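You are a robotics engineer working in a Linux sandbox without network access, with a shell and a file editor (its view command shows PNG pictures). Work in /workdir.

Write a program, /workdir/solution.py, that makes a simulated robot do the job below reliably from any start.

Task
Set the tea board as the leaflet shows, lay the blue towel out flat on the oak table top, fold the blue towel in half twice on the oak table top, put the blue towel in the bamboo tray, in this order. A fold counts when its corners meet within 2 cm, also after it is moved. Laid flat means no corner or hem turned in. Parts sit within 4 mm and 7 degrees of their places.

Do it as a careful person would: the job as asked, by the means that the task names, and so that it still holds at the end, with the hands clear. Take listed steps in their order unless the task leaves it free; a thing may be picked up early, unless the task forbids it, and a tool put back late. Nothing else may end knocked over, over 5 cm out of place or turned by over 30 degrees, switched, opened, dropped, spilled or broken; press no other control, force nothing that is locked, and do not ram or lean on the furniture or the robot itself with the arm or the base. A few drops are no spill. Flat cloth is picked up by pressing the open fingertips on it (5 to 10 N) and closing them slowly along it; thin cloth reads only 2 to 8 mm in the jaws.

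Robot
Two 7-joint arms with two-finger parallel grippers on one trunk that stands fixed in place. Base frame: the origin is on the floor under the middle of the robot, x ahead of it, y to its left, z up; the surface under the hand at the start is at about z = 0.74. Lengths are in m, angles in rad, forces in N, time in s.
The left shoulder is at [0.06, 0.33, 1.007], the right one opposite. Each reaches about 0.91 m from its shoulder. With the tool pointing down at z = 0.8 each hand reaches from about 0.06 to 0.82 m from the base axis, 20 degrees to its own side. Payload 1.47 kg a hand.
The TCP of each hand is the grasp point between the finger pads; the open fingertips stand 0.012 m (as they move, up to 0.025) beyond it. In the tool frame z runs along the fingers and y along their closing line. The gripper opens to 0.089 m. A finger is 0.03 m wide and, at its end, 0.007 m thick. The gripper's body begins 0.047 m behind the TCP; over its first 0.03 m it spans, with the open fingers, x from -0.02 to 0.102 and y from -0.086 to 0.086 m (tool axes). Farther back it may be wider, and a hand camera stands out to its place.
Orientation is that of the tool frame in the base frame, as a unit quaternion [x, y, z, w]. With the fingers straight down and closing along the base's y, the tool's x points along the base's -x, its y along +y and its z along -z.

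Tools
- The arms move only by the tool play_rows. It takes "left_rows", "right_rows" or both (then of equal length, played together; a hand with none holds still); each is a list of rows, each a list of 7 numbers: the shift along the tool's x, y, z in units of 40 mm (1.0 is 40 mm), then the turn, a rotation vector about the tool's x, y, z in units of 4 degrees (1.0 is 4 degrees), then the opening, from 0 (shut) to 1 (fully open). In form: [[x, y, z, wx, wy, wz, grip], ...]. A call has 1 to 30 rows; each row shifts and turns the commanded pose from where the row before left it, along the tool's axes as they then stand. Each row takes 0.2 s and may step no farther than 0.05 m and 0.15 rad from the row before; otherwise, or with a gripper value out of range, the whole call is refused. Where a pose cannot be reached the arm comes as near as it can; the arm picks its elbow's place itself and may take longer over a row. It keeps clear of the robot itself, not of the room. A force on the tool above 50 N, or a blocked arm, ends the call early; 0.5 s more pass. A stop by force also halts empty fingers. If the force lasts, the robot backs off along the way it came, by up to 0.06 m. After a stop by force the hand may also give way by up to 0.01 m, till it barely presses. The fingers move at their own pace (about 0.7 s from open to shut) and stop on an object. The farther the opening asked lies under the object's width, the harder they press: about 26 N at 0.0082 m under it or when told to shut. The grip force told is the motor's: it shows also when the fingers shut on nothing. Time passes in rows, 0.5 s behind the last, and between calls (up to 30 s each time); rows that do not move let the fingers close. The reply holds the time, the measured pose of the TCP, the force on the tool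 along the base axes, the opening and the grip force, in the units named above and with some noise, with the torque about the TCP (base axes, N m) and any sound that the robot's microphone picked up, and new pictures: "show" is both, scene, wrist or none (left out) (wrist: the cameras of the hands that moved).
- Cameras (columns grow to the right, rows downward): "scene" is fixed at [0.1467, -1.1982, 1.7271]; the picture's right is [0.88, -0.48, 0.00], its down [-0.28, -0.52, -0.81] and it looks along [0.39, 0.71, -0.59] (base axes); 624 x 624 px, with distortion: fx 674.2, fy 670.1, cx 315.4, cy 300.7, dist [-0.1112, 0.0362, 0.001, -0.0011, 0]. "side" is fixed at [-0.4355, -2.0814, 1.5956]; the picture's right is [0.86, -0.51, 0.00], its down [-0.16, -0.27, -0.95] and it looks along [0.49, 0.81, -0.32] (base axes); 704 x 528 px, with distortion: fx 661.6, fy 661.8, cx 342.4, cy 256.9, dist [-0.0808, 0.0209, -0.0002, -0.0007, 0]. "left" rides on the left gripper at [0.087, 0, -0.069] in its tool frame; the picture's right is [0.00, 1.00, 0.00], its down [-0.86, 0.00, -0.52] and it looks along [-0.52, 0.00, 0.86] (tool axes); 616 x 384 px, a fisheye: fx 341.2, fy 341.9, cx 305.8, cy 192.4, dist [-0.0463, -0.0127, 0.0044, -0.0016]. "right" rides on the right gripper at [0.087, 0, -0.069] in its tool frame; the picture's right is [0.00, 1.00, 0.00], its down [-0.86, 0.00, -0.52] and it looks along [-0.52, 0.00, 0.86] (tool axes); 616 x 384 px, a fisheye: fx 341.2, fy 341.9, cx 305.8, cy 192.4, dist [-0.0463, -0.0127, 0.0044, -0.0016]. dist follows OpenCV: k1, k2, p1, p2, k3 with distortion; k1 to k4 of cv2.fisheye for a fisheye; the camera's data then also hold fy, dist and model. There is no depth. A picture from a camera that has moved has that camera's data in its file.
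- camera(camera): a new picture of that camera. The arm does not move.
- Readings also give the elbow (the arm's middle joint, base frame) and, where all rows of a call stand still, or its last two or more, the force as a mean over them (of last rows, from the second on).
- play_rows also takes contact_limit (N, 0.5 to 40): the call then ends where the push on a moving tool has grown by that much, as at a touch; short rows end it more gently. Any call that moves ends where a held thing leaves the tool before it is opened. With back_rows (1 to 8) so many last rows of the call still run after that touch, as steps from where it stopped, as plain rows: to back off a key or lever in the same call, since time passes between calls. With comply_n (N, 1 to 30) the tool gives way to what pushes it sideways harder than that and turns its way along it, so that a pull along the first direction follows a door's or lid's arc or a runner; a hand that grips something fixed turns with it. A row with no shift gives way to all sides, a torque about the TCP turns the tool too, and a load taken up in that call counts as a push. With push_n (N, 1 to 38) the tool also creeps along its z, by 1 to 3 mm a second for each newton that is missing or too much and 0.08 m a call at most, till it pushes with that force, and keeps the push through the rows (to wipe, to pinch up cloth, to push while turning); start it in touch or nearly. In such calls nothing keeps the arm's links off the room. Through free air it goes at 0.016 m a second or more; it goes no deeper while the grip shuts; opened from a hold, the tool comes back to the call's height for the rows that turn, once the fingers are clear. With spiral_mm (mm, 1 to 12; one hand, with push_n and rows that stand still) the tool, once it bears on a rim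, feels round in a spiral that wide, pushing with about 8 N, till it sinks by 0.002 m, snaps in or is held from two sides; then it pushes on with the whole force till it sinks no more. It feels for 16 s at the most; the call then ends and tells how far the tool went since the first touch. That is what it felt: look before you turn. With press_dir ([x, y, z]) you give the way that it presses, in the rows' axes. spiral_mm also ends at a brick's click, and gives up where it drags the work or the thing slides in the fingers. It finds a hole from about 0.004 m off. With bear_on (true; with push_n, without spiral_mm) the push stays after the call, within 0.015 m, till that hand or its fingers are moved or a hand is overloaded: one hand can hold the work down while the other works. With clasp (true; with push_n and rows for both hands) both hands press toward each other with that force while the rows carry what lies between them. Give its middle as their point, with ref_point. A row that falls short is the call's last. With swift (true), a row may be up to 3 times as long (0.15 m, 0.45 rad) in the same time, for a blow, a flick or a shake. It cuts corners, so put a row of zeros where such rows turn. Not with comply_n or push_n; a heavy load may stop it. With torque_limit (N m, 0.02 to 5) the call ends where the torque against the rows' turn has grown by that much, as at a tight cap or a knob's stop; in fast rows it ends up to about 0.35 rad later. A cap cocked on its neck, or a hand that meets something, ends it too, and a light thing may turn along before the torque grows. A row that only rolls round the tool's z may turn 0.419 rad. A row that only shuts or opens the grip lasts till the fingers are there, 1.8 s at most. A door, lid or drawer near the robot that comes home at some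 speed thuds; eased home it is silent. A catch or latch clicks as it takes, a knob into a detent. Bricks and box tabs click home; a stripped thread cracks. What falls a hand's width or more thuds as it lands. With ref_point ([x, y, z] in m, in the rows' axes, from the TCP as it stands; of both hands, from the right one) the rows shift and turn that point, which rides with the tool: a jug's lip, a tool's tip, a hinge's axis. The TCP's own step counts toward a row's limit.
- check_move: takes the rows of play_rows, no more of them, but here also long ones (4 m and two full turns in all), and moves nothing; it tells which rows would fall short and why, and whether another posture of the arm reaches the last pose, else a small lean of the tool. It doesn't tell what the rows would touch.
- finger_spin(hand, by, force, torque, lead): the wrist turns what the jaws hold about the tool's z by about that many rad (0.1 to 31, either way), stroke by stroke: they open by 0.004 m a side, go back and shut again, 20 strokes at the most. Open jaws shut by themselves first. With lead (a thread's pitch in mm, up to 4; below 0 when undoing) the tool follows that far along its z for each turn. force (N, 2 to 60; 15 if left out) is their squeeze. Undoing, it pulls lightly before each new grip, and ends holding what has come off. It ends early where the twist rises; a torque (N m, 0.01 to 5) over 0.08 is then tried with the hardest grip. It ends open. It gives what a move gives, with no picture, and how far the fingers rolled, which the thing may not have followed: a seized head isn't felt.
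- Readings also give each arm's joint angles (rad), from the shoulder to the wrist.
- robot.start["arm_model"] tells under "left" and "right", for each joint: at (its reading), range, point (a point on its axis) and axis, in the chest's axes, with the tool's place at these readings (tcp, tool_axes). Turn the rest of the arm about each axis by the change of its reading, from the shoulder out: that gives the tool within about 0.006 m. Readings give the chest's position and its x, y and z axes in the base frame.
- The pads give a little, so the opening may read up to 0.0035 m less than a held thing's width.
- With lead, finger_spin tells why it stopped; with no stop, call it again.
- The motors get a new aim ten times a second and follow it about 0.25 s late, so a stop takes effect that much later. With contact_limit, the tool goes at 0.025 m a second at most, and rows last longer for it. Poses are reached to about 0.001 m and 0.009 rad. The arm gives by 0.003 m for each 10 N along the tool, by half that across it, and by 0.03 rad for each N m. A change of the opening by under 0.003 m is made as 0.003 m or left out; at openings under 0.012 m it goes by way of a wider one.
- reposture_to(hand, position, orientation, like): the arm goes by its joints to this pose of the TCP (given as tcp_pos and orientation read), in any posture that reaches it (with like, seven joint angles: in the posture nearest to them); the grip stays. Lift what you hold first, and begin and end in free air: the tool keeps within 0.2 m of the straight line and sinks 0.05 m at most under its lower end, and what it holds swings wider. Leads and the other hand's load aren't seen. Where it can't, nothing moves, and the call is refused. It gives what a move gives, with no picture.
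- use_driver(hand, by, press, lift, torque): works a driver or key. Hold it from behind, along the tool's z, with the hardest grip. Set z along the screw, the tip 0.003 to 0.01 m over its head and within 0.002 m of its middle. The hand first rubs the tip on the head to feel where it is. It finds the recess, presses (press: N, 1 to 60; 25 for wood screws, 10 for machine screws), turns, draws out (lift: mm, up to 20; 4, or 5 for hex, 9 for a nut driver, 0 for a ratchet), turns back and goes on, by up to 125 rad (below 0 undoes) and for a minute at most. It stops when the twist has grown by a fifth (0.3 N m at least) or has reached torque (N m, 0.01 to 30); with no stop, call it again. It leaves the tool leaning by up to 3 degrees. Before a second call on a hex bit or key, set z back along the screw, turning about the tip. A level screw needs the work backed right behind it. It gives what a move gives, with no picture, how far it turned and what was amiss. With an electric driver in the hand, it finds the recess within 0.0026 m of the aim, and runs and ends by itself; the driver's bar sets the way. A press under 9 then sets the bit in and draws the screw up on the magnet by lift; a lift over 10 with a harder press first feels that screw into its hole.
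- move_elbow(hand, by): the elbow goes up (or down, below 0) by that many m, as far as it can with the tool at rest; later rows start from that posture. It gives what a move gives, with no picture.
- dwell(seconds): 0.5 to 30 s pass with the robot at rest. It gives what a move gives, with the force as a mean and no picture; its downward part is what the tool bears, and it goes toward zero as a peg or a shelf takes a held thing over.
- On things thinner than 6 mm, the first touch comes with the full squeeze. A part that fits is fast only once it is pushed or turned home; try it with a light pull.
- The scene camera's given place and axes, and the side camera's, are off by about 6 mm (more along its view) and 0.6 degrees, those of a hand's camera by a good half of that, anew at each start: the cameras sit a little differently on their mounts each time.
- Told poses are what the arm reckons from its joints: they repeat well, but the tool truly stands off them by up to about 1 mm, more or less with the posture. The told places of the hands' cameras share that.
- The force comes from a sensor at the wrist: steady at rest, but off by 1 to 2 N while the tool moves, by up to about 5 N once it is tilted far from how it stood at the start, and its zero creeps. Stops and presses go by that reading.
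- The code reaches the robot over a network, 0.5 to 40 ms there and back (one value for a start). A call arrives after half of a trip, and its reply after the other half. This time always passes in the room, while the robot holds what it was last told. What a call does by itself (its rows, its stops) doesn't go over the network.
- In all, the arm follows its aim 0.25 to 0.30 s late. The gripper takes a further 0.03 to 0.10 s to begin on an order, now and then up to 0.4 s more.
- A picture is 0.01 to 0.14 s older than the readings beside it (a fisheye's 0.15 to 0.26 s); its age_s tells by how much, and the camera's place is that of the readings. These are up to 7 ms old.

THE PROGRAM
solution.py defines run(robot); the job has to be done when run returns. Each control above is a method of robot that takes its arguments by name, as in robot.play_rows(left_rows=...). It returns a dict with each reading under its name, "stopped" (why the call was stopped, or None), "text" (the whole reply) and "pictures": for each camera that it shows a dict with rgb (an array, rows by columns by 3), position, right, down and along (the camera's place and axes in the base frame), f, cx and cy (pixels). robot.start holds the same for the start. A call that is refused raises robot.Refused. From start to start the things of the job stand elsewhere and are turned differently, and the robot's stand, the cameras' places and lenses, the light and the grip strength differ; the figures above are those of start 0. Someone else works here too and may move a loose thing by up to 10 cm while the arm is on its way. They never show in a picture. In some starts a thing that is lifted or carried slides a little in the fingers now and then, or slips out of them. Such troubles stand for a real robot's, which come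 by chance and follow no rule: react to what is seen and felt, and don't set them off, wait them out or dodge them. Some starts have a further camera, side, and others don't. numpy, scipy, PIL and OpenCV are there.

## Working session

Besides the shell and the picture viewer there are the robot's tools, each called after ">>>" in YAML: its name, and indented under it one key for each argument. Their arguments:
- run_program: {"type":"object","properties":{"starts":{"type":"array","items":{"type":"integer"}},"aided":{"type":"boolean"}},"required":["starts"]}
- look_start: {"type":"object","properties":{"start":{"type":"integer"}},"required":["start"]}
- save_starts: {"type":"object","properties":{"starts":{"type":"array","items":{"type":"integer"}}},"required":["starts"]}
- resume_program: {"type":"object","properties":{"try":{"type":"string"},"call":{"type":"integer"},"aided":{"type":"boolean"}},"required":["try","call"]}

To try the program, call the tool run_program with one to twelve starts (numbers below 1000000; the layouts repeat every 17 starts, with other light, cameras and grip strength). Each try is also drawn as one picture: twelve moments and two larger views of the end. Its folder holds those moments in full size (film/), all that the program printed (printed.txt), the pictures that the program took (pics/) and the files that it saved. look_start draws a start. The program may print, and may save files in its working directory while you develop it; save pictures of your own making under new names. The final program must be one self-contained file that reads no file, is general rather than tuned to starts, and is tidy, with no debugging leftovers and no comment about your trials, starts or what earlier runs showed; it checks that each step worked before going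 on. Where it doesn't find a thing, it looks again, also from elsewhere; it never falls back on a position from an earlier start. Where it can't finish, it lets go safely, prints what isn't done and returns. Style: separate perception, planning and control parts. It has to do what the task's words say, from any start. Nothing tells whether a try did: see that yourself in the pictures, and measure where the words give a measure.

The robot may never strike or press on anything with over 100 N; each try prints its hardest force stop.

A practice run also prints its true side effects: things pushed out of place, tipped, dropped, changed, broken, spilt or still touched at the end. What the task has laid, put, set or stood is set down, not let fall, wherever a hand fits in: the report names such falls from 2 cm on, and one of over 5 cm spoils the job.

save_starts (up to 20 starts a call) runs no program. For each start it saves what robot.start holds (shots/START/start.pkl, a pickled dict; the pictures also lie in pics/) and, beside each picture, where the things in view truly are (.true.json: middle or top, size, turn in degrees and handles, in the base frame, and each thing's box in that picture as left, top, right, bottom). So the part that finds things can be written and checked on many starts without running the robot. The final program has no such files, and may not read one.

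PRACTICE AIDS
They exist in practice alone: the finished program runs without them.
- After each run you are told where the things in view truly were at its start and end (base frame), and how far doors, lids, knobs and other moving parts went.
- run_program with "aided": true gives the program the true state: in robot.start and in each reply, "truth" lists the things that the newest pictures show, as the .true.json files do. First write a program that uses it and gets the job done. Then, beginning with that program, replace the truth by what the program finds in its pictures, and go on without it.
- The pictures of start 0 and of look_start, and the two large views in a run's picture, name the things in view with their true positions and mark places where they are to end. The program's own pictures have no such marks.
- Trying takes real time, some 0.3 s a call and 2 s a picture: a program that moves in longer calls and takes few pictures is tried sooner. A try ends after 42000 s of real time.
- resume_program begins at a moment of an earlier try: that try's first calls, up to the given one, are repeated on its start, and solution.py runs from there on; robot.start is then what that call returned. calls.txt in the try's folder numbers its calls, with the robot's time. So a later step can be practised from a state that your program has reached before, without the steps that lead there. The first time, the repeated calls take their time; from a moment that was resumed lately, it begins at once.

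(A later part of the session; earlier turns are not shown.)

```bash
cd /workdir; cat parts/00_head.py parts/10_geometry.py parts/20_view.py parts/26_cloth_sight.py
```

```text
"""Set the tea board, then spread the towel, fold it twice and put it in the tray.

The file has four parts: geometry, perception (pictures -> places), planning
(places -> poses) and control (poses -> motion), followed by the job itself.
Lengths are in metres, angles in radians, places in the robot's base frame.
"""
import itertools
import math
from dataclasses import dataclass, field, replace
from functools import partial

import cv2
import numpy as np
from scipy import ndimage, optimize
from scipy.spatial.transform import Rotation


# ---------------------------------------------------------------- geometry

TOOL_DOWN = np.diag([-1.0, 1.0, -1.0])
CAMERA_IN_TOOL = np.array([0.087, 0.0, -0.069])
CAMERA_TILT = 0.543                 # between the hand camera's axis and the fingers
CAMERA_AXES = np.array([[0.0, 1.0, 0.0], [-math.cos(CAMERA_TILT), 0.0, -math.sin(CAMERA_TILT)],
                        [-math.sin(CAMERA_TILT), 0.0, math.cos(CAMERA_TILT)]])      # right, down, along
MAX_OPENING = 0.089
SHOULDER = {"left": np.array([0.06, 0.33, 1.007]), "right": np.array([0.06, -0.33, 1.007])}
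OTHER = {"left": "right", "right": "left"}
UP = np.array([0.0, 0.0, 1.0])


def norm(v):
    return float(np.linalg.norm(v))


def unit(v):
    return np.asarray(v, float) / max(norm(v), 1e-9)


def heading(angle):
    return np.array([math.cos(angle), math.sin(angle)])


def angle_of(v):
    return math.atan2(v[1], v[0])


def left_of(v):
    return np.array([-v[1], v[0]])


def wrap(angle, period=2 * math.pi):
    return (angle + period / 2) % period - period / 2


def turned(points, angle):
    c, s = math.cos(angle), math.sin(angle)
    return np.asarray(points, float) @ np.array([[c, s], [-s, c]])


def at(xy, z):
    """Points of the plane, lifted to the height z."""
    xy = np.asarray(xy, float)[..., :2]
    return np.concatenate([xy, np.broadcast_to(z, xy.shape[:-1])[..., None]], -1)


@dataclass
class Pose:
    """A tool pose. With no lean the fingers point down; yaw is not wrapped.

    At yaw 0 the jaws close along y and the camera is on the robot's side.
    lean is the way that the fingers swing out, its length the angle.
    """
    p: np.ndarray
    yaw: float
    lean: np.ndarray = field(default_factory=lambda: np.zeros(2))

    @property
    def axes(self):
        swing = Rotation.from_rotvec([self.lean[1], -self.lean[0], 0.0])
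        return (swing * Rotation.from_euler("z", self.yaw)).as_matrix() @ TOOL_DOWN

    @staticmethod
    def from_axes(p, axes, yaw_near):
        lean = unit(axes[:2, 2]) * math.acos(np.clip(-axes[2, 2], -1, 1))
        twist = Pose(p, 0.0, lean).axes.T @ axes
        yaw = -math.atan2(twist[1, 0], twist[0, 0])
        return Pose(np.array(p, float), yaw_near + wrap(yaw - yaw_near), lean)

    def toward(self, other, t):
        return Pose(self.p + t * (other.p - self.p), self.yaw + t * (other.yaw - self.yaw),
                    self.lean + t * (other.lean - self.lean))

    def at_height(self, z):
        return replace(self, p=at(self.p, z))

    def shifted(self, by):
        return replace(self, p=self.p + by)


def finger_reach(opening):
    """How far the fingertips stand beyond the TCP; they swing out as they close."""
    return float(np.interp(opening, [0.0, 0.03, 0.05, 0.07, MAX_OPENING], [0.025, 0.0248, 0.0228, 0.0185, 0.012]))


# ---------------------------------------------------------------- perception: pictures

class View:
    """One picture of a hand camera, with its lens model and colours relative to the oak."""

    def __init__(self, picture, pose, opening, mount):
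        self.told_axes, self.told_place = CAMERA_AXES @ pose.axes.T, pose.p + pose.axes @ CAMERA_IN_TOOL
        self.focal = np.array([picture["f"], picture.get("fy", picture["f"])])
        self.middle = np.array([picture["cx"], picture["cy"]])
        self.lens = np.array(picture["dist"], float)
        self.remount(mount)
        self.rgb = np.asarray(picture["rgb"], np.float32)
        self.clear = self._clear_of_fingers(opening)
        logs = np.log(cv2.GaussianBlur(self.rgb, (0, 0), 0.6) + 6)
        tones = np.dstack([logs[..., 1], logs[..., 0] - logs[..., 1], logs[..., 1] - logs[..., 2]])
        self.tones = (tones - self._oak_tone(tones)).astype(np.float32)

    def remount(self, mount):
        """Corrects the told place by a shift and a turn along the camera's own axes."""
        self.place = self.told_place + mount[:3] @ self.told_axes
        self.axes = Rotation.from_rotvec(mount[3:]).as_matrix() @ self.told_axes

    def project(self, points):
        return self._through_lens((np.asarray(points, float) - self.place) @ self.axes.T)

    def sample(self, points, image=None):
        """The tones (lightness, red over green, green over blue) at points, and which are in view."""
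        pixels = self.project(points).astype(np.float32)
        shape = pixels.shape[:-1]
        grid = pixels.reshape(-1, shape[-1] if shape else 1, 2)
        image = self.tones if image is None else image
        values = cv2.remap(image, grid, None, cv2.INTER_LINEAR, borderMode=cv2.BORDER_REPLICATE)
        seen = cv2.remap(self.clear, grid, None, cv2.INTER_NEAREST)
        return values.reshape(shape + image.shape[2:]), seen.reshape(shape) > 0

    def slide_to(self, points, z):
        """Moves points along their lines of sight to the height z."""
        rays = np.asarray(points, float) - self.place
        return self.place + rays * ((z - self.place[2]) / rays[..., 2])[..., None]

    def _through_lens(self, q):
        r = np.maximum(np.hypot(q[..., 0], q[..., 1]), 1e-9)
        angle = np.minimum(np.arctan2(r, q[..., 2]), 1.4)
        bent = angle * np.polyval([*self.lens[3::-1], 1.0], angle * angle)
        return q[..., :2] * (bent / r)[..., None] * self.focal + self.middle

    def _clear_of_fingers(self, opening):
        height, width = self.rgb.shape[:2]
        clear = np.zeros((height, width), np.uint8)
        clear[2:-2, 2:-2] = 1
        rows, columns = np.mgrid[:height, :width]
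        clear[np.hypot(columns - self.middle[0], rows - self.middle[1]) > 335] = 0
        tip = finger_reach(opening)
        for side in (-1, 1):
            for thick, low, high in ((0.009, tip + 0.002, tip - 0.03), (0.013, tip - 0.012, tip - 0.04),
                                     (0.03, tip - 0.032, tip - 0.07)):
                corners = np.array(list(itertools.product(
                    (-0.017, 0.018), side * (opening / 2 + np.array([-0.002, thick])), (low, high))))
                pixels = self._through_lens((corners - CAMERA_IN_TOOL) @ CAMERA_AXES.T)
                cv2.fillConvexPoly(clear, cv2.convexHull(np.round(pixels).astype(np.int32)), 0)
        return clear

    def _oak_tone(self, tones):
        """The commonest strongly yellow-brown tone of the picture."""
        usable = tones[self.clear > 0][::7]
        warm = usable[(usable[:, 1] + usable[:, 2] > 0.3) & (usable[:, 2] > 0.5 * usable[:, 1])
                      & (usable[:, 1] > 0)]
        warm = warm if len(warm) > 100 else usable
        warm = warm[warm[:, 0] >= np.percentile(warm[:, 0], 30)]
        return np.median(warm[warm[:, 2] >= np.percentile(warm[:, 2], 30)], axis=0)



# ---------------------------------------------------------------- perception: the towel

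SIDE = 0.295
CHECK = SIDE / 6            # from one stripe to the next


@dataclass
class Corner:
    """Where two straight stretches of the outline meet; sides are their ways from there."""
    index: int
    point: np.ndarray
    sides: np.ndarray
    missing: float          # how far the cloth stays short of the point
    chance: float           # that it is one of the towel's own four


@dataclass
class Frame:
    """The four straight edges of a spread or folded towel. Corners go counterclockwise; gaps tell
    how far the cloth stays short of each, and ragged how far the outline strays from the edges."""
    corners: np.ndarray
    gaps: np.ndarray
    ragged: float

    @property
    def sides(self):
        return np.linalg.norm(np.roll(self.corners, -1, 0) - self.corners, axis=1)

    def facing(self, way):
        """The edge that faces a way best; an edge has the number of its first corner."""
        edges = np.roll(self.corners, -1, 0) - self.corners
        return int(np.argmax(edges @ left_of(heading(way)) / self.sides))

    def between(self, edge, share):
        """The ends of a line from an edge to the opposite one, at a share of that edge's length."""
        a, b, c, d = np.roll(self.corners, -edge, 0)
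        return a + share * (b - a), d + share * (c - d)


class Cloth:
    """The towel as one picture shows it, mapped onto the plane of the table."""

    STEP = 0.0015
    PACE = 0.002            # between the points of the outline

    def __init__(self, view, z, near):
        self.low = np.asarray(near[:2]) - 0.36
        self.grid = plane_grid(self.low, self.low + 0.72, self.STEP)
        self.tones, self.seen = view.sample(at(self.grid, z + 0.002))
        blue = ndimage.binary_opening(self.seen & (self.tones[..., 2] < -0.6), np.ones((2, 2)))
        pale = self.seen & (self.tones[..., 2] < -0.25) & (ndimage.distance_transform_edt(~blue) * self.STEP < 0.012)
        self.mask = ndimage.binary_fill_holes(biggest_patch(ndimage.binary_opening(pale, np.ones((3, 3)))))
        self.area = self.mask.sum() * self.STEP ** 2
        self.found = self.area > 0.003
        self.whole = self.found and bool(self.seen[ndimage.binary_dilation(self.mask, np.ones((5, 5)))].all())
        self.middle = self.grid[self.mask].mean(0) if self.found else np.asarray(near[:2])
        if self.found:
            self.red = self.tones[..., 0] + self.tones[..., 1]
            inside = ndimage.distance_transform_edt(self.mask) * self.STEP > 0.0095
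            self.slopes = [ndimage.gaussian_filter(self.red, 1.0, order=order) * inside for order in ((1, 0), (0, 1))]
            self.outline = self._outline()
            self.along = self._chords(-7, 7)
            self.inward = turned(self.along, math.pi / 2)
            self.hem, self.level = self._look_inward()
            self.corners = self._corners()
            self.frame = self._frame()

    def at(self, image, points):
        cells = (np.asarray(points) - self.low) / self.STEP
        return ndimage.map_coordinates(image, np.moveaxis(cells, -1, 0), order=1, mode="nearest")

    def stretch(self, first, last):
        """The indices of the outline from first to last, counterclockwise."""
        return np.arange(first, first + (last - first) % len(self.outline) + 1) % len(self.outline)

    def bends(self, reach):
        """How far the outline turns to the left at each point, judged over reach points to either side."""
        before, after = self._chords(-reach, 0), self._chords(0, reach)
        return wrap(np.arctan2(after[:, 1], after[:, 0]) - np.arctan2(before[:, 1], before[:, 0]))

    def _chords(self, first, last):
        chords = np.roll(self.outline, -last, 0) - np.roll(self.outline, -first, 0)
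        return chords / np.maximum(np.linalg.norm(chords, axis=1, keepdims=True), 1e-9)

    def _outline(self):
        """Evenly spaced points round the cloth, counterclockwise."""
        line = max(cv2.findContours(self.mask.astype(np.uint8), cv2.RETR_EXTERNAL, cv2.CHAIN_APPROX_NONE)[0], key=len)
        line = ndimage.gaussian_filter1d(self.low + line[:, 0, ::-1] * self.STEP, 1.0, axis=0, mode="wrap")
        line = np.vstack([line, line[:1]])
        run = np.append(0, np.cumsum(np.linalg.norm(np.diff(line, axis=0), axis=1)))
        marks = np.arange(0, run[-1], self.PACE)
        return np.stack([np.interp(marks, run, line[:, k]) for k in (0, 1)], -1)

    def _look_inward(self):
        """How much each point of the outline looks like a hem, and how level the cloth lies there.

        The stripes meet a hem squarely and keep a check's width from it; at a fold they don't.
        Level cloth is of a deeper blue than sloping cloth.
        """
        points = self.outline[:, None] + np.linspace(0.011, 0.034, 9)[:, None] * self.inward[:, None]
        across = sum(self.at(slope, points) * self.inward[:, k:k + 1] for k, slope in enumerate(self.slopes))
        crossings = ndimage.uniform_filter1d((across ** 2).mean(1), 21, mode="wrap")
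        depth = ndimage.minimum_filter(ndimage.uniform_filter(self.tones[..., 1] + self.tones[..., 2], 3), 5)
        deepest = np.percentile(depth[self.mask], 10)
        level = np.clip(1 - (self.at(depth, points) - deepest) / 0.35, 0, 1).mean(1)
        return 1 / (1 + (crossings / 0.002) ** 2), ndimage.uniform_filter1d(level, 15, mode="wrap")

    def _corners(self):
        bends, count, corners = self.bends(16), len(self.outline), []
        for i in np.flatnonzero((bends == ndimage.maximum_filter1d(bends, 25, mode="wrap")) & (bends > 0.95)):
            arms = [self.outline[(i + sign * np.arange(6, 23)) % count] for sign in (1, -1)]
            sides = np.array([unit(arm[-5:].mean(0) - arm[:5].mean(0)) for arm in arms])
            angle = math.atan2(sides[1] @ left_of(sides[0]), sides[0] @ sides[1])
            if 0.4 < angle < 2.2:
                first, second = arms[0].mean(0), arms[1].mean(0)
                point = first + sides[0] * np.linalg.solve(sides.T, second - first)[0]
                missing = np.linalg.norm(self.outline - point, axis=1).min()
                corners.append(Corner(int(i), point, sides, missing, self._chance(point, sides, angle, missing)))
        return corners

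    def _chance(self, point, sides, angle, missing):
        """The towel's own corners are square and sharp, stick far out, and are plain blue up to
        the first stripe."""
        patch = point + plane_grid((0, 0), (0.057, 0.057), 0.002) @ sides
        red = self.at(self.red, patch)
        stripe = max(line[21:28].max() - line[6:17].max() for line in (red[:, 5:17].mean(1), red[5:17].mean(0)))
        pattern = np.hypot(*(self.at(slope, patch[5:16, 5:16]) for slope in self.slopes)).mean()
        out = norm(point - self.middle) / np.linalg.norm(self.outline - self.middle, axis=1).max()
        odds = (2.3 * stripe - 1.3 * math.log(pattern + 0.005) - 190 * missing - 2.1 * abs(angle - math.pi / 2)
                + 3.9 * out - 6.8)
        return 1 / (1 + math.exp(-odds))

    def _frame(self):
        """None, unless the cloth is roughly a rectangle."""
        box = cv2.boxPoints(cv2.minAreaRect((self.outline * 1000).astype(np.float32))).astype(float) / 1000
        box = box if (box[2] - box[1]) @ left_of(box[1] - box[0]) > 0 else box[::-1]
        if self.area < 0.8 * norm(box[1] - box[0]) * norm(box[2] - box[1]):
            return None
        normals, offsets = [], []
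        for a, b in zip(box, np.roll(box, -1, 0)):
            inward = left_of(unit(b - a))
            on_edge = (abs((self.outline - (a + b) / 2) @ unit(b - a)) < 0.38 * norm(b - a)) & (self.inward @ inward > 0.6)
            if on_edge.sum() < 10:
                return None
            line = cv2.fitLine(self.outline[on_edge].astype(np.float32), cv2.DIST_L1, 0, 1e-4, 1e-3).ravel().astype(float)
            normals.append(left_of(line[:2]) * np.sign(left_of(line[:2]) @ inward))
            offsets.append(normals[-1] @ line[2:])
        corners = np.array([np.linalg.solve([normals[i - 1], normals[i]], [offsets[i - 1], offsets[i]]) for i in range(4)])
        gaps = np.linalg.norm(self.outline[:, None] - corners, axis=-1).min(0)
        return Frame(corners, gaps, float(abs((self.outline @ np.transpose(normals) - offsets).min(1)).max()))

    def halfway(self, first, last):
        """The middle of the cloth itself between points on opposite hems. It lies at the edge
        of the middle stripe, on the side of the hem that has a stripe of its own."""
        way, middle = unit(last - first), (first + last) / 2
        band = np.linspace(-0.018, 0.018, 19)[:, None] * left_of(way)
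        shifts = np.arange(-0.02, 0.0201, 0.0005)
        teeth = shifts[:, None] + CHECK * np.arange(-1, 2)
        stripes = np.median(self.at(self.red, middle + teeth[..., None, None] * way + band), -1).sum(1)
        stripe = shifts[np.argmax(ndimage.gaussian_filter1d(stripes, 5.0, mode="nearest"))]
        blueness = self.tones[..., 0] - self.tones[..., 2]
        rim = np.arange(0.0, 0.0101, 0.001)[:, None, None] * way
        pale = [np.median(self.at(blueness, end + inward * rim + band), -1).max() for end, inward in ((first, 1), (last, -1))]
        return middle + (stripe + 0.003 * np.sign(pale[1] - pale[0])) * way

    def is_open(self):
        """Whether it lies in one layer, but for creases and curled corners."""
        return bool(self.whole and self.frame and self.area > 0.925 * SIDE ** 2 and self.frame.sides.min() > SIDE - 0.026
                    and self.frame.ragged < 0.017)

    def is_flat(self, leeway=0.0075):
        return (self.is_open() and self.area > 0.97 * SIDE ** 2 and self.frame.sides.min() > SIDE - 1.5 * leeway
                and max(self.frame.ragged, self.frame.gaps.max()) < leeway)

    def misfit(self, length, width):
        """How far it is from a rectangle of that size. A layer that is out of line adds to the size."""
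        if not (self.whole and self.frame):
            return math.inf
        sides = self.frame.sides
        return max(self.frame.ragged / 2, min(abs(sides - np.roll([length, width] * 2, shift)).max() for shift in (0, 1)))

    def moved(self, view, place, radius, z):
        """How far the outline round a place lies from where a closer view shows it."""
        near = np.linalg.norm(self.outline - place, axis=1) < radius
        offsets = np.arange(-0.02, 0.0201, 0.001)
        tones, seen = view.sample(at(self.outline[near, None] + offsets[:, None] * self.inward[near, None], z + 0.002))
        wrong = np.sum(((tones[..., 2] < -0.25) != (offsets > 0)) & seen, 1)[seen.mean(1) > 0.7] * 0.001
        return float(np.percentile(wrong, 65)) if len(wrong) else 0.0
```

```bash
cd /workdir; cat parts/40_plan.py parts/50_control.py parts/60_station.py
```

```text
# ---------------------------------------------------------------- planning: room for the hand

EASY_STRETCH, FULL_STRETCH = 0.6, 0.635


def body_points(thing):
    """Points on a part's outside."""
    kind, rim = thing.kind, spokes(20)
    if kind is POT:
        line = np.vstack([SPOUT_LINE + [0.004, 0.003], (HANDLE_LINE + [0.004, 0.003]) * [-1, 1]])
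        levels = ((0.035, 0.012), (0.043, 0.025), (0.041, 0.042), (0.032, 0.064), (0.015, 0.064))
        extra = [at(line[:, :1] * heading(thing.spout), line[:, 1])]
    elif kind is LID:
        levels, extra = ((0.029, 0.009), (0.018, 0.015), (0.007, 0.032)), []
    else:
        levels = [(kind.radius, kind.height * share) for share in (0.4, 0.7, 1.0)] + [(0.012, kind.height)]
        extra = []
    return thing.foot + np.vstack([at(rim * radius, z) for radius, z in levels] + extra)


def board_points(board):
    local = plane_grid(-BOARD_SIZE / 2, BOARD_SIZE / 2 + 0.001, 0.01295).reshape(-1, 2)
    rings = [board.point(seat + spokes(20) * outer, RING_TOP) for seat, _, outer in RINGS]
    return np.vstack([board.point(local)] + rings)


def hand_boxes(opening):
    """The hand as boxes (low and high corner) in the tool's frame, for its side toward +y."""
    tip, half = finger_reach(opening), opening / 2
    return np.array([[[-0.015, half, tip - 0.014], [0.015, half + 0.007, tip]],
                     [[-0.015, half, tip - 0.036], [0.015, half + 0.011, tip - 0.014]],
                     [[-0.018, half, -0.047], [0.018, half + 0.03, tip - 0.036]],
                     [[-0.02, 0.0, -0.08], [0.04, max(0.06, half + 0.042), -0.047]],
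                     [[0.04, 0.0, -0.12], [0.112, 0.027, -0.047]],
                     [[-0.07, 0.0, -0.26], [0.06, 0.06, -0.08]]])


def hand_room(pose, opening, clutter):
    """The least distance between the hand and any of the points."""
    local = (clutter[np.linalg.norm(clutter[:, :2] - pose.p[:2], axis=1) < 0.22] - pose.p) @ pose.axes
    local[:, 1] = abs(local[:, 1])
    boxes = hand_boxes(opening)
    outside = np.maximum(boxes[:, 0] - local[:, None], local[:, None] - boxes[:, 1])
    gaps = np.linalg.norm(np.maximum(outside, 0), axis=-1) + np.minimum(outside.max(-1), 0)
    return float(gaps.min(initial=0.1))


def yaw_range(hand, place):
    """The yaws that the last joint allows with some to spare, over a place."""
    bearing = angle_of(place[:2] - SHOULDER[hand][:2])
    return (bearing - 6.0, bearing - 0.2) if hand == "right" else (bearing + 0.2, bearing + 6.0)


def allowed_yaw(hand, place, wish):
    return float(np.clip(wish, *yaw_range(hand, place)))


def wrist_allows(hand, pose):
    """Leaning uses up some of the last joint's range."""
    low, high = yaw_range(hand, pose.p)
    return low <= pose.yaw - norm(pose.lean) and pose.yaw + norm(pose.lean) <= high


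def easy_posture(hand, pose):
    """Rough joint angles for a pose, with the elbow up and no joint near its end."""
    bearing, stretch = angle_of(pose.p[:2] - SHOULDER[hand][:2]), arm_stretch(hand, pose)
    mirror = 1 if hand == "right" else -1
    return [mirror * bearing, 3.6 * stretch - 1.5, 0.0, 3.6 - 3.7 * stretch, 0.0, 1.2,
            float(np.clip(mirror * (bearing - pose.yaw) - math.pi, -2.9, 2.9))]


def arm_stretch(hand, pose):
    """How far the wrist is from the shoulder; the arm is straight at about 0.65."""
    along = pose.axes[:, 2]
    flange = pose.p - 0.247 * along - SHOULDER[hand]
    return norm(flange - 0.076 * unit(flange - (flange @ along) * along))


def within_reach(hand, pose):
    """The pose, drawn in toward the shoulder if the arm would be too straight there."""
    for _ in range(3):
        pose = pose.shifted(at(unit(SHOULDER[hand][:2] - pose.p[:2]), 0.0) * max(0.0, arm_stretch(hand, pose) - FULL_STRETCH))
    return pose


def looking_at(target, distance, yaw, tilt=CAMERA_TILT):
    """The pose from which the camera has the target in its middle; with the full tilt, from above."""
    pose = Pose(np.zeros(3), yaw, -heading(yaw) * tilt)
    return replace(pose, p=target - pose.axes @ (distance * CAMERA_AXES[2] + CAMERA_IN_TOOL))


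# ---------------------------------------------------------------- planning: moving a part

def approach_opening(kind):
    return min(MAX_OPENING, kind.grip_width + (0.02 if kind is LID else 0.012))


def holding(kind, foot, yaw):
    return Pose(foot + UP * (kind.grip_height + finger_reach(kind.grip_width)), yaw)


def plan_grip(hand, thing, seat, spout, clutter, yaw_now):
    """The yaws at which to take a part and to set it on its seat."""
    kind, opening = thing.kind, approach_opening(thing.kind)

    def options(foot, yaws):
        low, high = yaw_range(hand, foot)
        return [(yaw, min(0.012, hand_room(holding(kind, foot, yaw), opening, clutter)))
                for yaw in yaws if low <= yaw <= high]

    if kind is POT:
        askew = np.radians([0, -12, 12, -24, 24, -36, 36])
        yaws = (np.arange(-3, 4)[:, None] * math.pi + askew).ravel()
        pairs = [(a, b) for a in options(thing.foot, wrap(thing.spout) + yaws) for b in options(seat, wrap(spout) + yaws)
                 if abs(wrap((b[0] - a[0]) - (spout - thing.spout))) < 0.01]
    else:
        yaws = np.radians(np.arange(-400, 401, 10))
        pairs = itertools.product(options(thing.foot, yaws), options(seat, yaws))

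    def merit(pair):
        (take, room), (put, room_after) = pair
        askew = abs(wrap(take - thing.spout, math.pi)) if kind is POT else 0.0
        return (2000 * min(room, room_after) + 500 * (room + room_after) - 20 * askew
                - abs(put - take) - 0.7 * abs(take - yaw_now))

    (take, _), (put, _) = max(pairs, key=merit)
    return take, put


def plan_carry(start, end, radius, clutter, surface):
    """A way for a part's foot that keeps low, over the table and round things rather than over them,
    but leaves room for the part to slide a little in the fingers."""
    def height(a, b):
        span = b[:2] - a[:2]
        share = np.clip((clutter[:, :2] - a[:2]) @ span / max(span @ span, 1e-9), 0, 1)
        near = np.linalg.norm(clutter[:, :2] - a[:2] - share[:, None] * span, axis=1) < radius
        return max(start[2], clutter[near, 2].max(initial=0.0)) + 0.022

    def cost(way):
        legs = list(zip(way, way[1:]))
        return sum(norm(b[:2] - a[:2]) * (0.001 + height(a, b) - start[2]) for a, b in legs) + 0.0005 * len(legs)

    inland = ndimage.binary_erosion(surface, np.ones((17, 17)))[::5, ::5]
    stops = MAP_GRID[::5, ::5][inland]
    detour = np.linalg.norm(stops - start[:2], axis=1) + np.linalg.norm(stops - end[:2], axis=1)
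    stops = stops[detour < norm(end[:2] - start[:2]) + 0.2]
    way = min([[start, end]] + [[start, at(stop, 0.0), end] for stop in stops], key=cost)
    heights = [height(a, b) for a, b in zip(way, way[1:])]
    heights[-1] = max(heights[-1], end[2])
    points = []
    for a, b, z in zip(way, way[1:], heights):
        points += [at(a, z), at(b, z)]
    return points


def keep_clear(poses, opening, clutter):
    """Raises the level legs of a way until the hand has room all along them."""
    for i, (a, b) in enumerate(zip(poses, poses[1:])):
        if norm((b.p - a.p)[:2]) < 0.01:
            continue
        for _ in range(8):
            if all(hand_room(a.toward(b, t), opening, clutter) > 0.004 for t in np.linspace(0, 1, 16)):
                break
            a, b = a.shifted(0.01 * UP), b.shifted(0.01 * UP)
        poses[i], poses[i + 1] = a, b
    return poses


# ---------------------------------------------------------------- control

class Arms:
    """Turns poses into rows, and keeps the newest readings."""

    ROW_TIME = 0.2
    ROW_TURN = 0.145

    def __init__(self, robot):
        self.robot = robot
        self.reading = robot.start
        self.yaw = {"left": 0.0, "right": 0.0}
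        self.grip = {hand: min(1.0, self.opening(hand) / MAX_OPENING) for hand in self.yaw}

    def pose(self, hand):
        axes = Rotation.from_quat(self.reading[hand + "_orientation"]).as_matrix()
        return Pose.from_axes(self.reading[hand + "_tcp_pos"], axes, self.yaw[hand])

    def opening(self, hand):
        return self.reading[hand + "_opening"]

    def force(self, hand):
        return np.array(self.reading[hand + "_force"])

    def move(self, paths, speed=0.22, openings=None, rest=0, **options):
        """Takes the hands through their waypoints together; True if nothing stopped them."""
        tracks = {hand: [self.pose(hand)] for hand in paths}
        for goals in zip(*paths.values()):
            legs = [(tracks[hand][-1], goal) for hand, goal in zip(paths, goals)]
            count = max(self._rows_needed(a, b, speed) for a, b in legs)
            for hand, (a, b) in zip(paths, legs):
                tracks[hand] += [a.toward(b, (i + 1) / count) for i in range(count)]
        for hand, width in (openings or {}).items():
            self.grip[hand] = float(np.clip(width / MAX_OPENING, 0, 1))
        tracks = {hand: track + track[-1:] * rest for hand, track in tracks.items()}
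        grips = {hand: [self.grip[hand]] * (len(track) - 1) for hand, track in tracks.items()}
        return self.play(tracks, grips, **options)

    def go(self, hand, *waypoints, opening=None, **options):
        openings = None if opening is None else {hand: opening}
        return self.move({hand: waypoints}, openings=openings, **options)

    def jaws(self, openings, rows=1, before=0, after=0, shifts=None, **options):
        """Changes the openings evenly over some rows, while the hands rest or move by their shifts."""
        tracks, grips = {}, {}
        for hand, width in openings.items():
            first, last = self.grip[hand], float(np.clip(width / MAX_OPENING, 0, 1))
            shares = np.clip(np.arange(-before, rows + after + 1) / rows, 0, 1)
            grips[hand] = [float(np.clip(first + share * (last - first), 0, 1)) for share in shares[1:]]
            tracks[hand] = [self.pose(hand).shifted(share * (shifts[hand] if shifts else 0.0)) for share in shares]
            self.grip[hand] = last
        return self.play(tracks, grips, **options)

    def play(self, tracks, grips, **options):
        """Plays tracks of poses. Where an arm falls short, it tries again with its elbow raised."""
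        done, total, setbacks = 0, len(next(iter(grips.values()))), 0
        while done < total:
            end = min(done + 30, total)
            rows = {hand + "_rows": [self._row(a, b, grip) for a, b, grip in
                                     zip(track[done:end], track[done + 1:], grips[hand][done:])]
                    for hand, track in tracks.items()}
            self.reading = self.robot.play_rows(**rows, **options)
            reached = {hand: self._follow(hand, track, done, end) for hand, track in tracks.items()}
            if self.reading["stopped"]:
                return False
            short = [hand for hand in tracks if hand + " hand out of reach" in self.reading["text"]]
            if short:
                setbacks += 1
                if setbacks > 2:
                    return False
                for hand in short:
                    self.raise_elbow(hand, 0.0)
                end = min(min(reached.values()), total - 1)
                if not self._rejoin({hand: track[end] for hand, track in tracks.items()}):
                    return False
            done = end
        return True

    def raise_elbow(self, hand, leeway=0.13):
        """Turning the hand makes the elbow drift sideways and down; this brings it back."""
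        pose = self.pose(hand)
        wrist = pose.p - 0.247 * pose.axes[:, 2] - SHOULDER[hand]
        elbow = np.array(self.reading[hand + "_elbow"]) - SHOULDER[hand]
        if abs(elbow[:2] @ left_of(unit(wrist[:2]))) > leeway:
            self.reading = self.robot.move_elbow(hand=hand, by=0.25)

    def wound_up(self, hand):
        return max(abs(angle) for angle in self.reading[hand + "_joint angles"][0:5:2]) > 2.2

    def reposture(self, hand, pose):
        """Goes to a pose in free air by the joints, into an easy posture."""
        try:
            self.reading = self.robot.reposture_to(
                hand=hand, position=pose.p.tolist(), orientation=Rotation.from_matrix(pose.axes).as_quat().tolist(),
                like=easy_posture(hand, pose))
        except self.robot.Refused:
            return False
        self.yaw[hand] = pose.yaw
        return True

    def _follow(self, hand, track, first, last):
        """The index of the pose that the hand has come to; it also tells the yaw's whole turns."""
        here = self.pose(hand)
        index = min(range(last, first - 1, -1),
                    key=lambda i: norm(track[i].p - here.p) + 0.1 * abs(wrap(track[i].yaw - here.yaw)))
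        self.yaw[hand] = track[index].yaw
        return index

    def _rejoin(self, poses):
        rows = {}
        for hand, goal in poses.items():
            steps = [self.pose(hand).toward(goal, t) for t in np.linspace(0, 1, 5)]
            rows[hand + "_rows"] = [self._row(a, b, self.grip[hand]) for a, b in zip(steps, steps[1:])]
        self.reading = self.robot.play_rows(**rows)
        return not self.reading["stopped"] and "out of reach" not in self.reading["text"]

    def _rows_needed(self, a, b, speed):
        turn = abs(b.yaw - a.yaw) + norm(b.lean - a.lean)
        return max(1, math.ceil(norm(b.p - a.p) / (speed * self.ROW_TIME) - 0.02), math.ceil(turn / self.ROW_TURN))

    @staticmethod
    def _row(a, b, grip):
        shift = a.axes.T @ (b.p - a.p) / 0.04
        turn = Rotation.from_matrix(a.axes.T @ b.axes).as_rotvec() / math.radians(4)
        return [float(v) for v in (*shift, *turn, grip)]


# ---------------------------------------------------------------- the robot at its table

class Unfinished(Exception):
    """A step that could not be done."""


class Station:
    """The arms, their cameras and what is known of the table."""

    TRAVEL = 0.2            # height over the table at which an empty hand is above everything

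    def __init__(self, robot):
        self.robot = robot
        self.arms = Arms(robot)
        self.mounts = {"left": np.zeros(6), "right": np.zeros(6)}
        self.z = 0.74
        self.table = TableMap()

    def view(self, hand):
        picture = self.robot.camera(camera=hand)["pictures"][hand]
        return View(picture, self.arms.pose(hand), self.arms.opening(hand), self.mounts[hand])

    def travel(self, poses, openings=None, rest=0, ceiling=None):
        """Moves empty hands to poses, by way of a height that clears the things on the table."""
        level = self.z + (ceiling or self.TRAVEL)
        for hand in filter(self.arms.wound_up, poses):
            self.unwind(hand)
        for _ in range(2):
            starts = {hand: self.arms.pose(hand) for hand in poses}
            far = any(norm((pose.p - starts[hand].p)[:2]) > 0.02 or abs(pose.yaw - starts[hand].yaw) > 0.2
                      for hand, pose in poses.items())
            stops = [stop for stop in (starts, poses) if far and min(pose.p[2] for pose in stop.values()) < level - 0.005]
            ways = {hand: [stop[hand].at_height(max(level, stop[hand].p[2])) for stop in stops] + [pose]
                    for hand, pose in poses.items()}
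            ways = {hand: [within_reach(hand, pose) for pose in way] for hand, way in ways.items()}
            if self.arms.move(ways, speed=0.24, openings=openings, rest=rest):
                for hand in poses:
                    self.arms.raise_elbow(hand)
                return True
            for hand in poses:
                self.unwind(hand)
        return False

    def unwind(self, hand):
        """Draws an empty hand back into free air and gives its arm an easy posture there."""
        here, home = self.arms.pose(hand), self.home(hand)
        level, out = max(here.p[2], self.z + self.TRAVEL), (here.p - SHOULDER[hand])[:2]
        if not self.arms.go(hand, within_reach(hand, here.at_height(level))) and norm(out) < 0.36:
            roomier = Pose(at(SHOULDER[hand][:2] + 0.36 * unit(out), self.arms.pose(hand).p[2] + 0.02), home.yaw)
            if self.arms.go(hand, roomier, speed=0.025, contact_limit=4):
                self.arms.go(hand, roomier.at_height(level))
        self.arms.go(hand, replace(self.arms.pose(hand), p=(here.p + home.p) / 2).at_height(home.p[2]))
        self.arms.reposture(hand, home)

    def home(self, hand, aside=0.0):
        place = np.array([0.36, SHOULDER[hand][1] + math.copysign(aside, SHOULDER[hand][1]), self.z + 0.3])
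        return Pose(place, allowed_yaw(hand, place, self.arms.pose(hand).yaw))

    def look_from(self, hand, pose, opening=None, ceiling=None):
        self.travel({hand: pose}, None if opening is None else {hand: opening}, rest=2, ceiling=ceiling)
        return self.view(hand)
```

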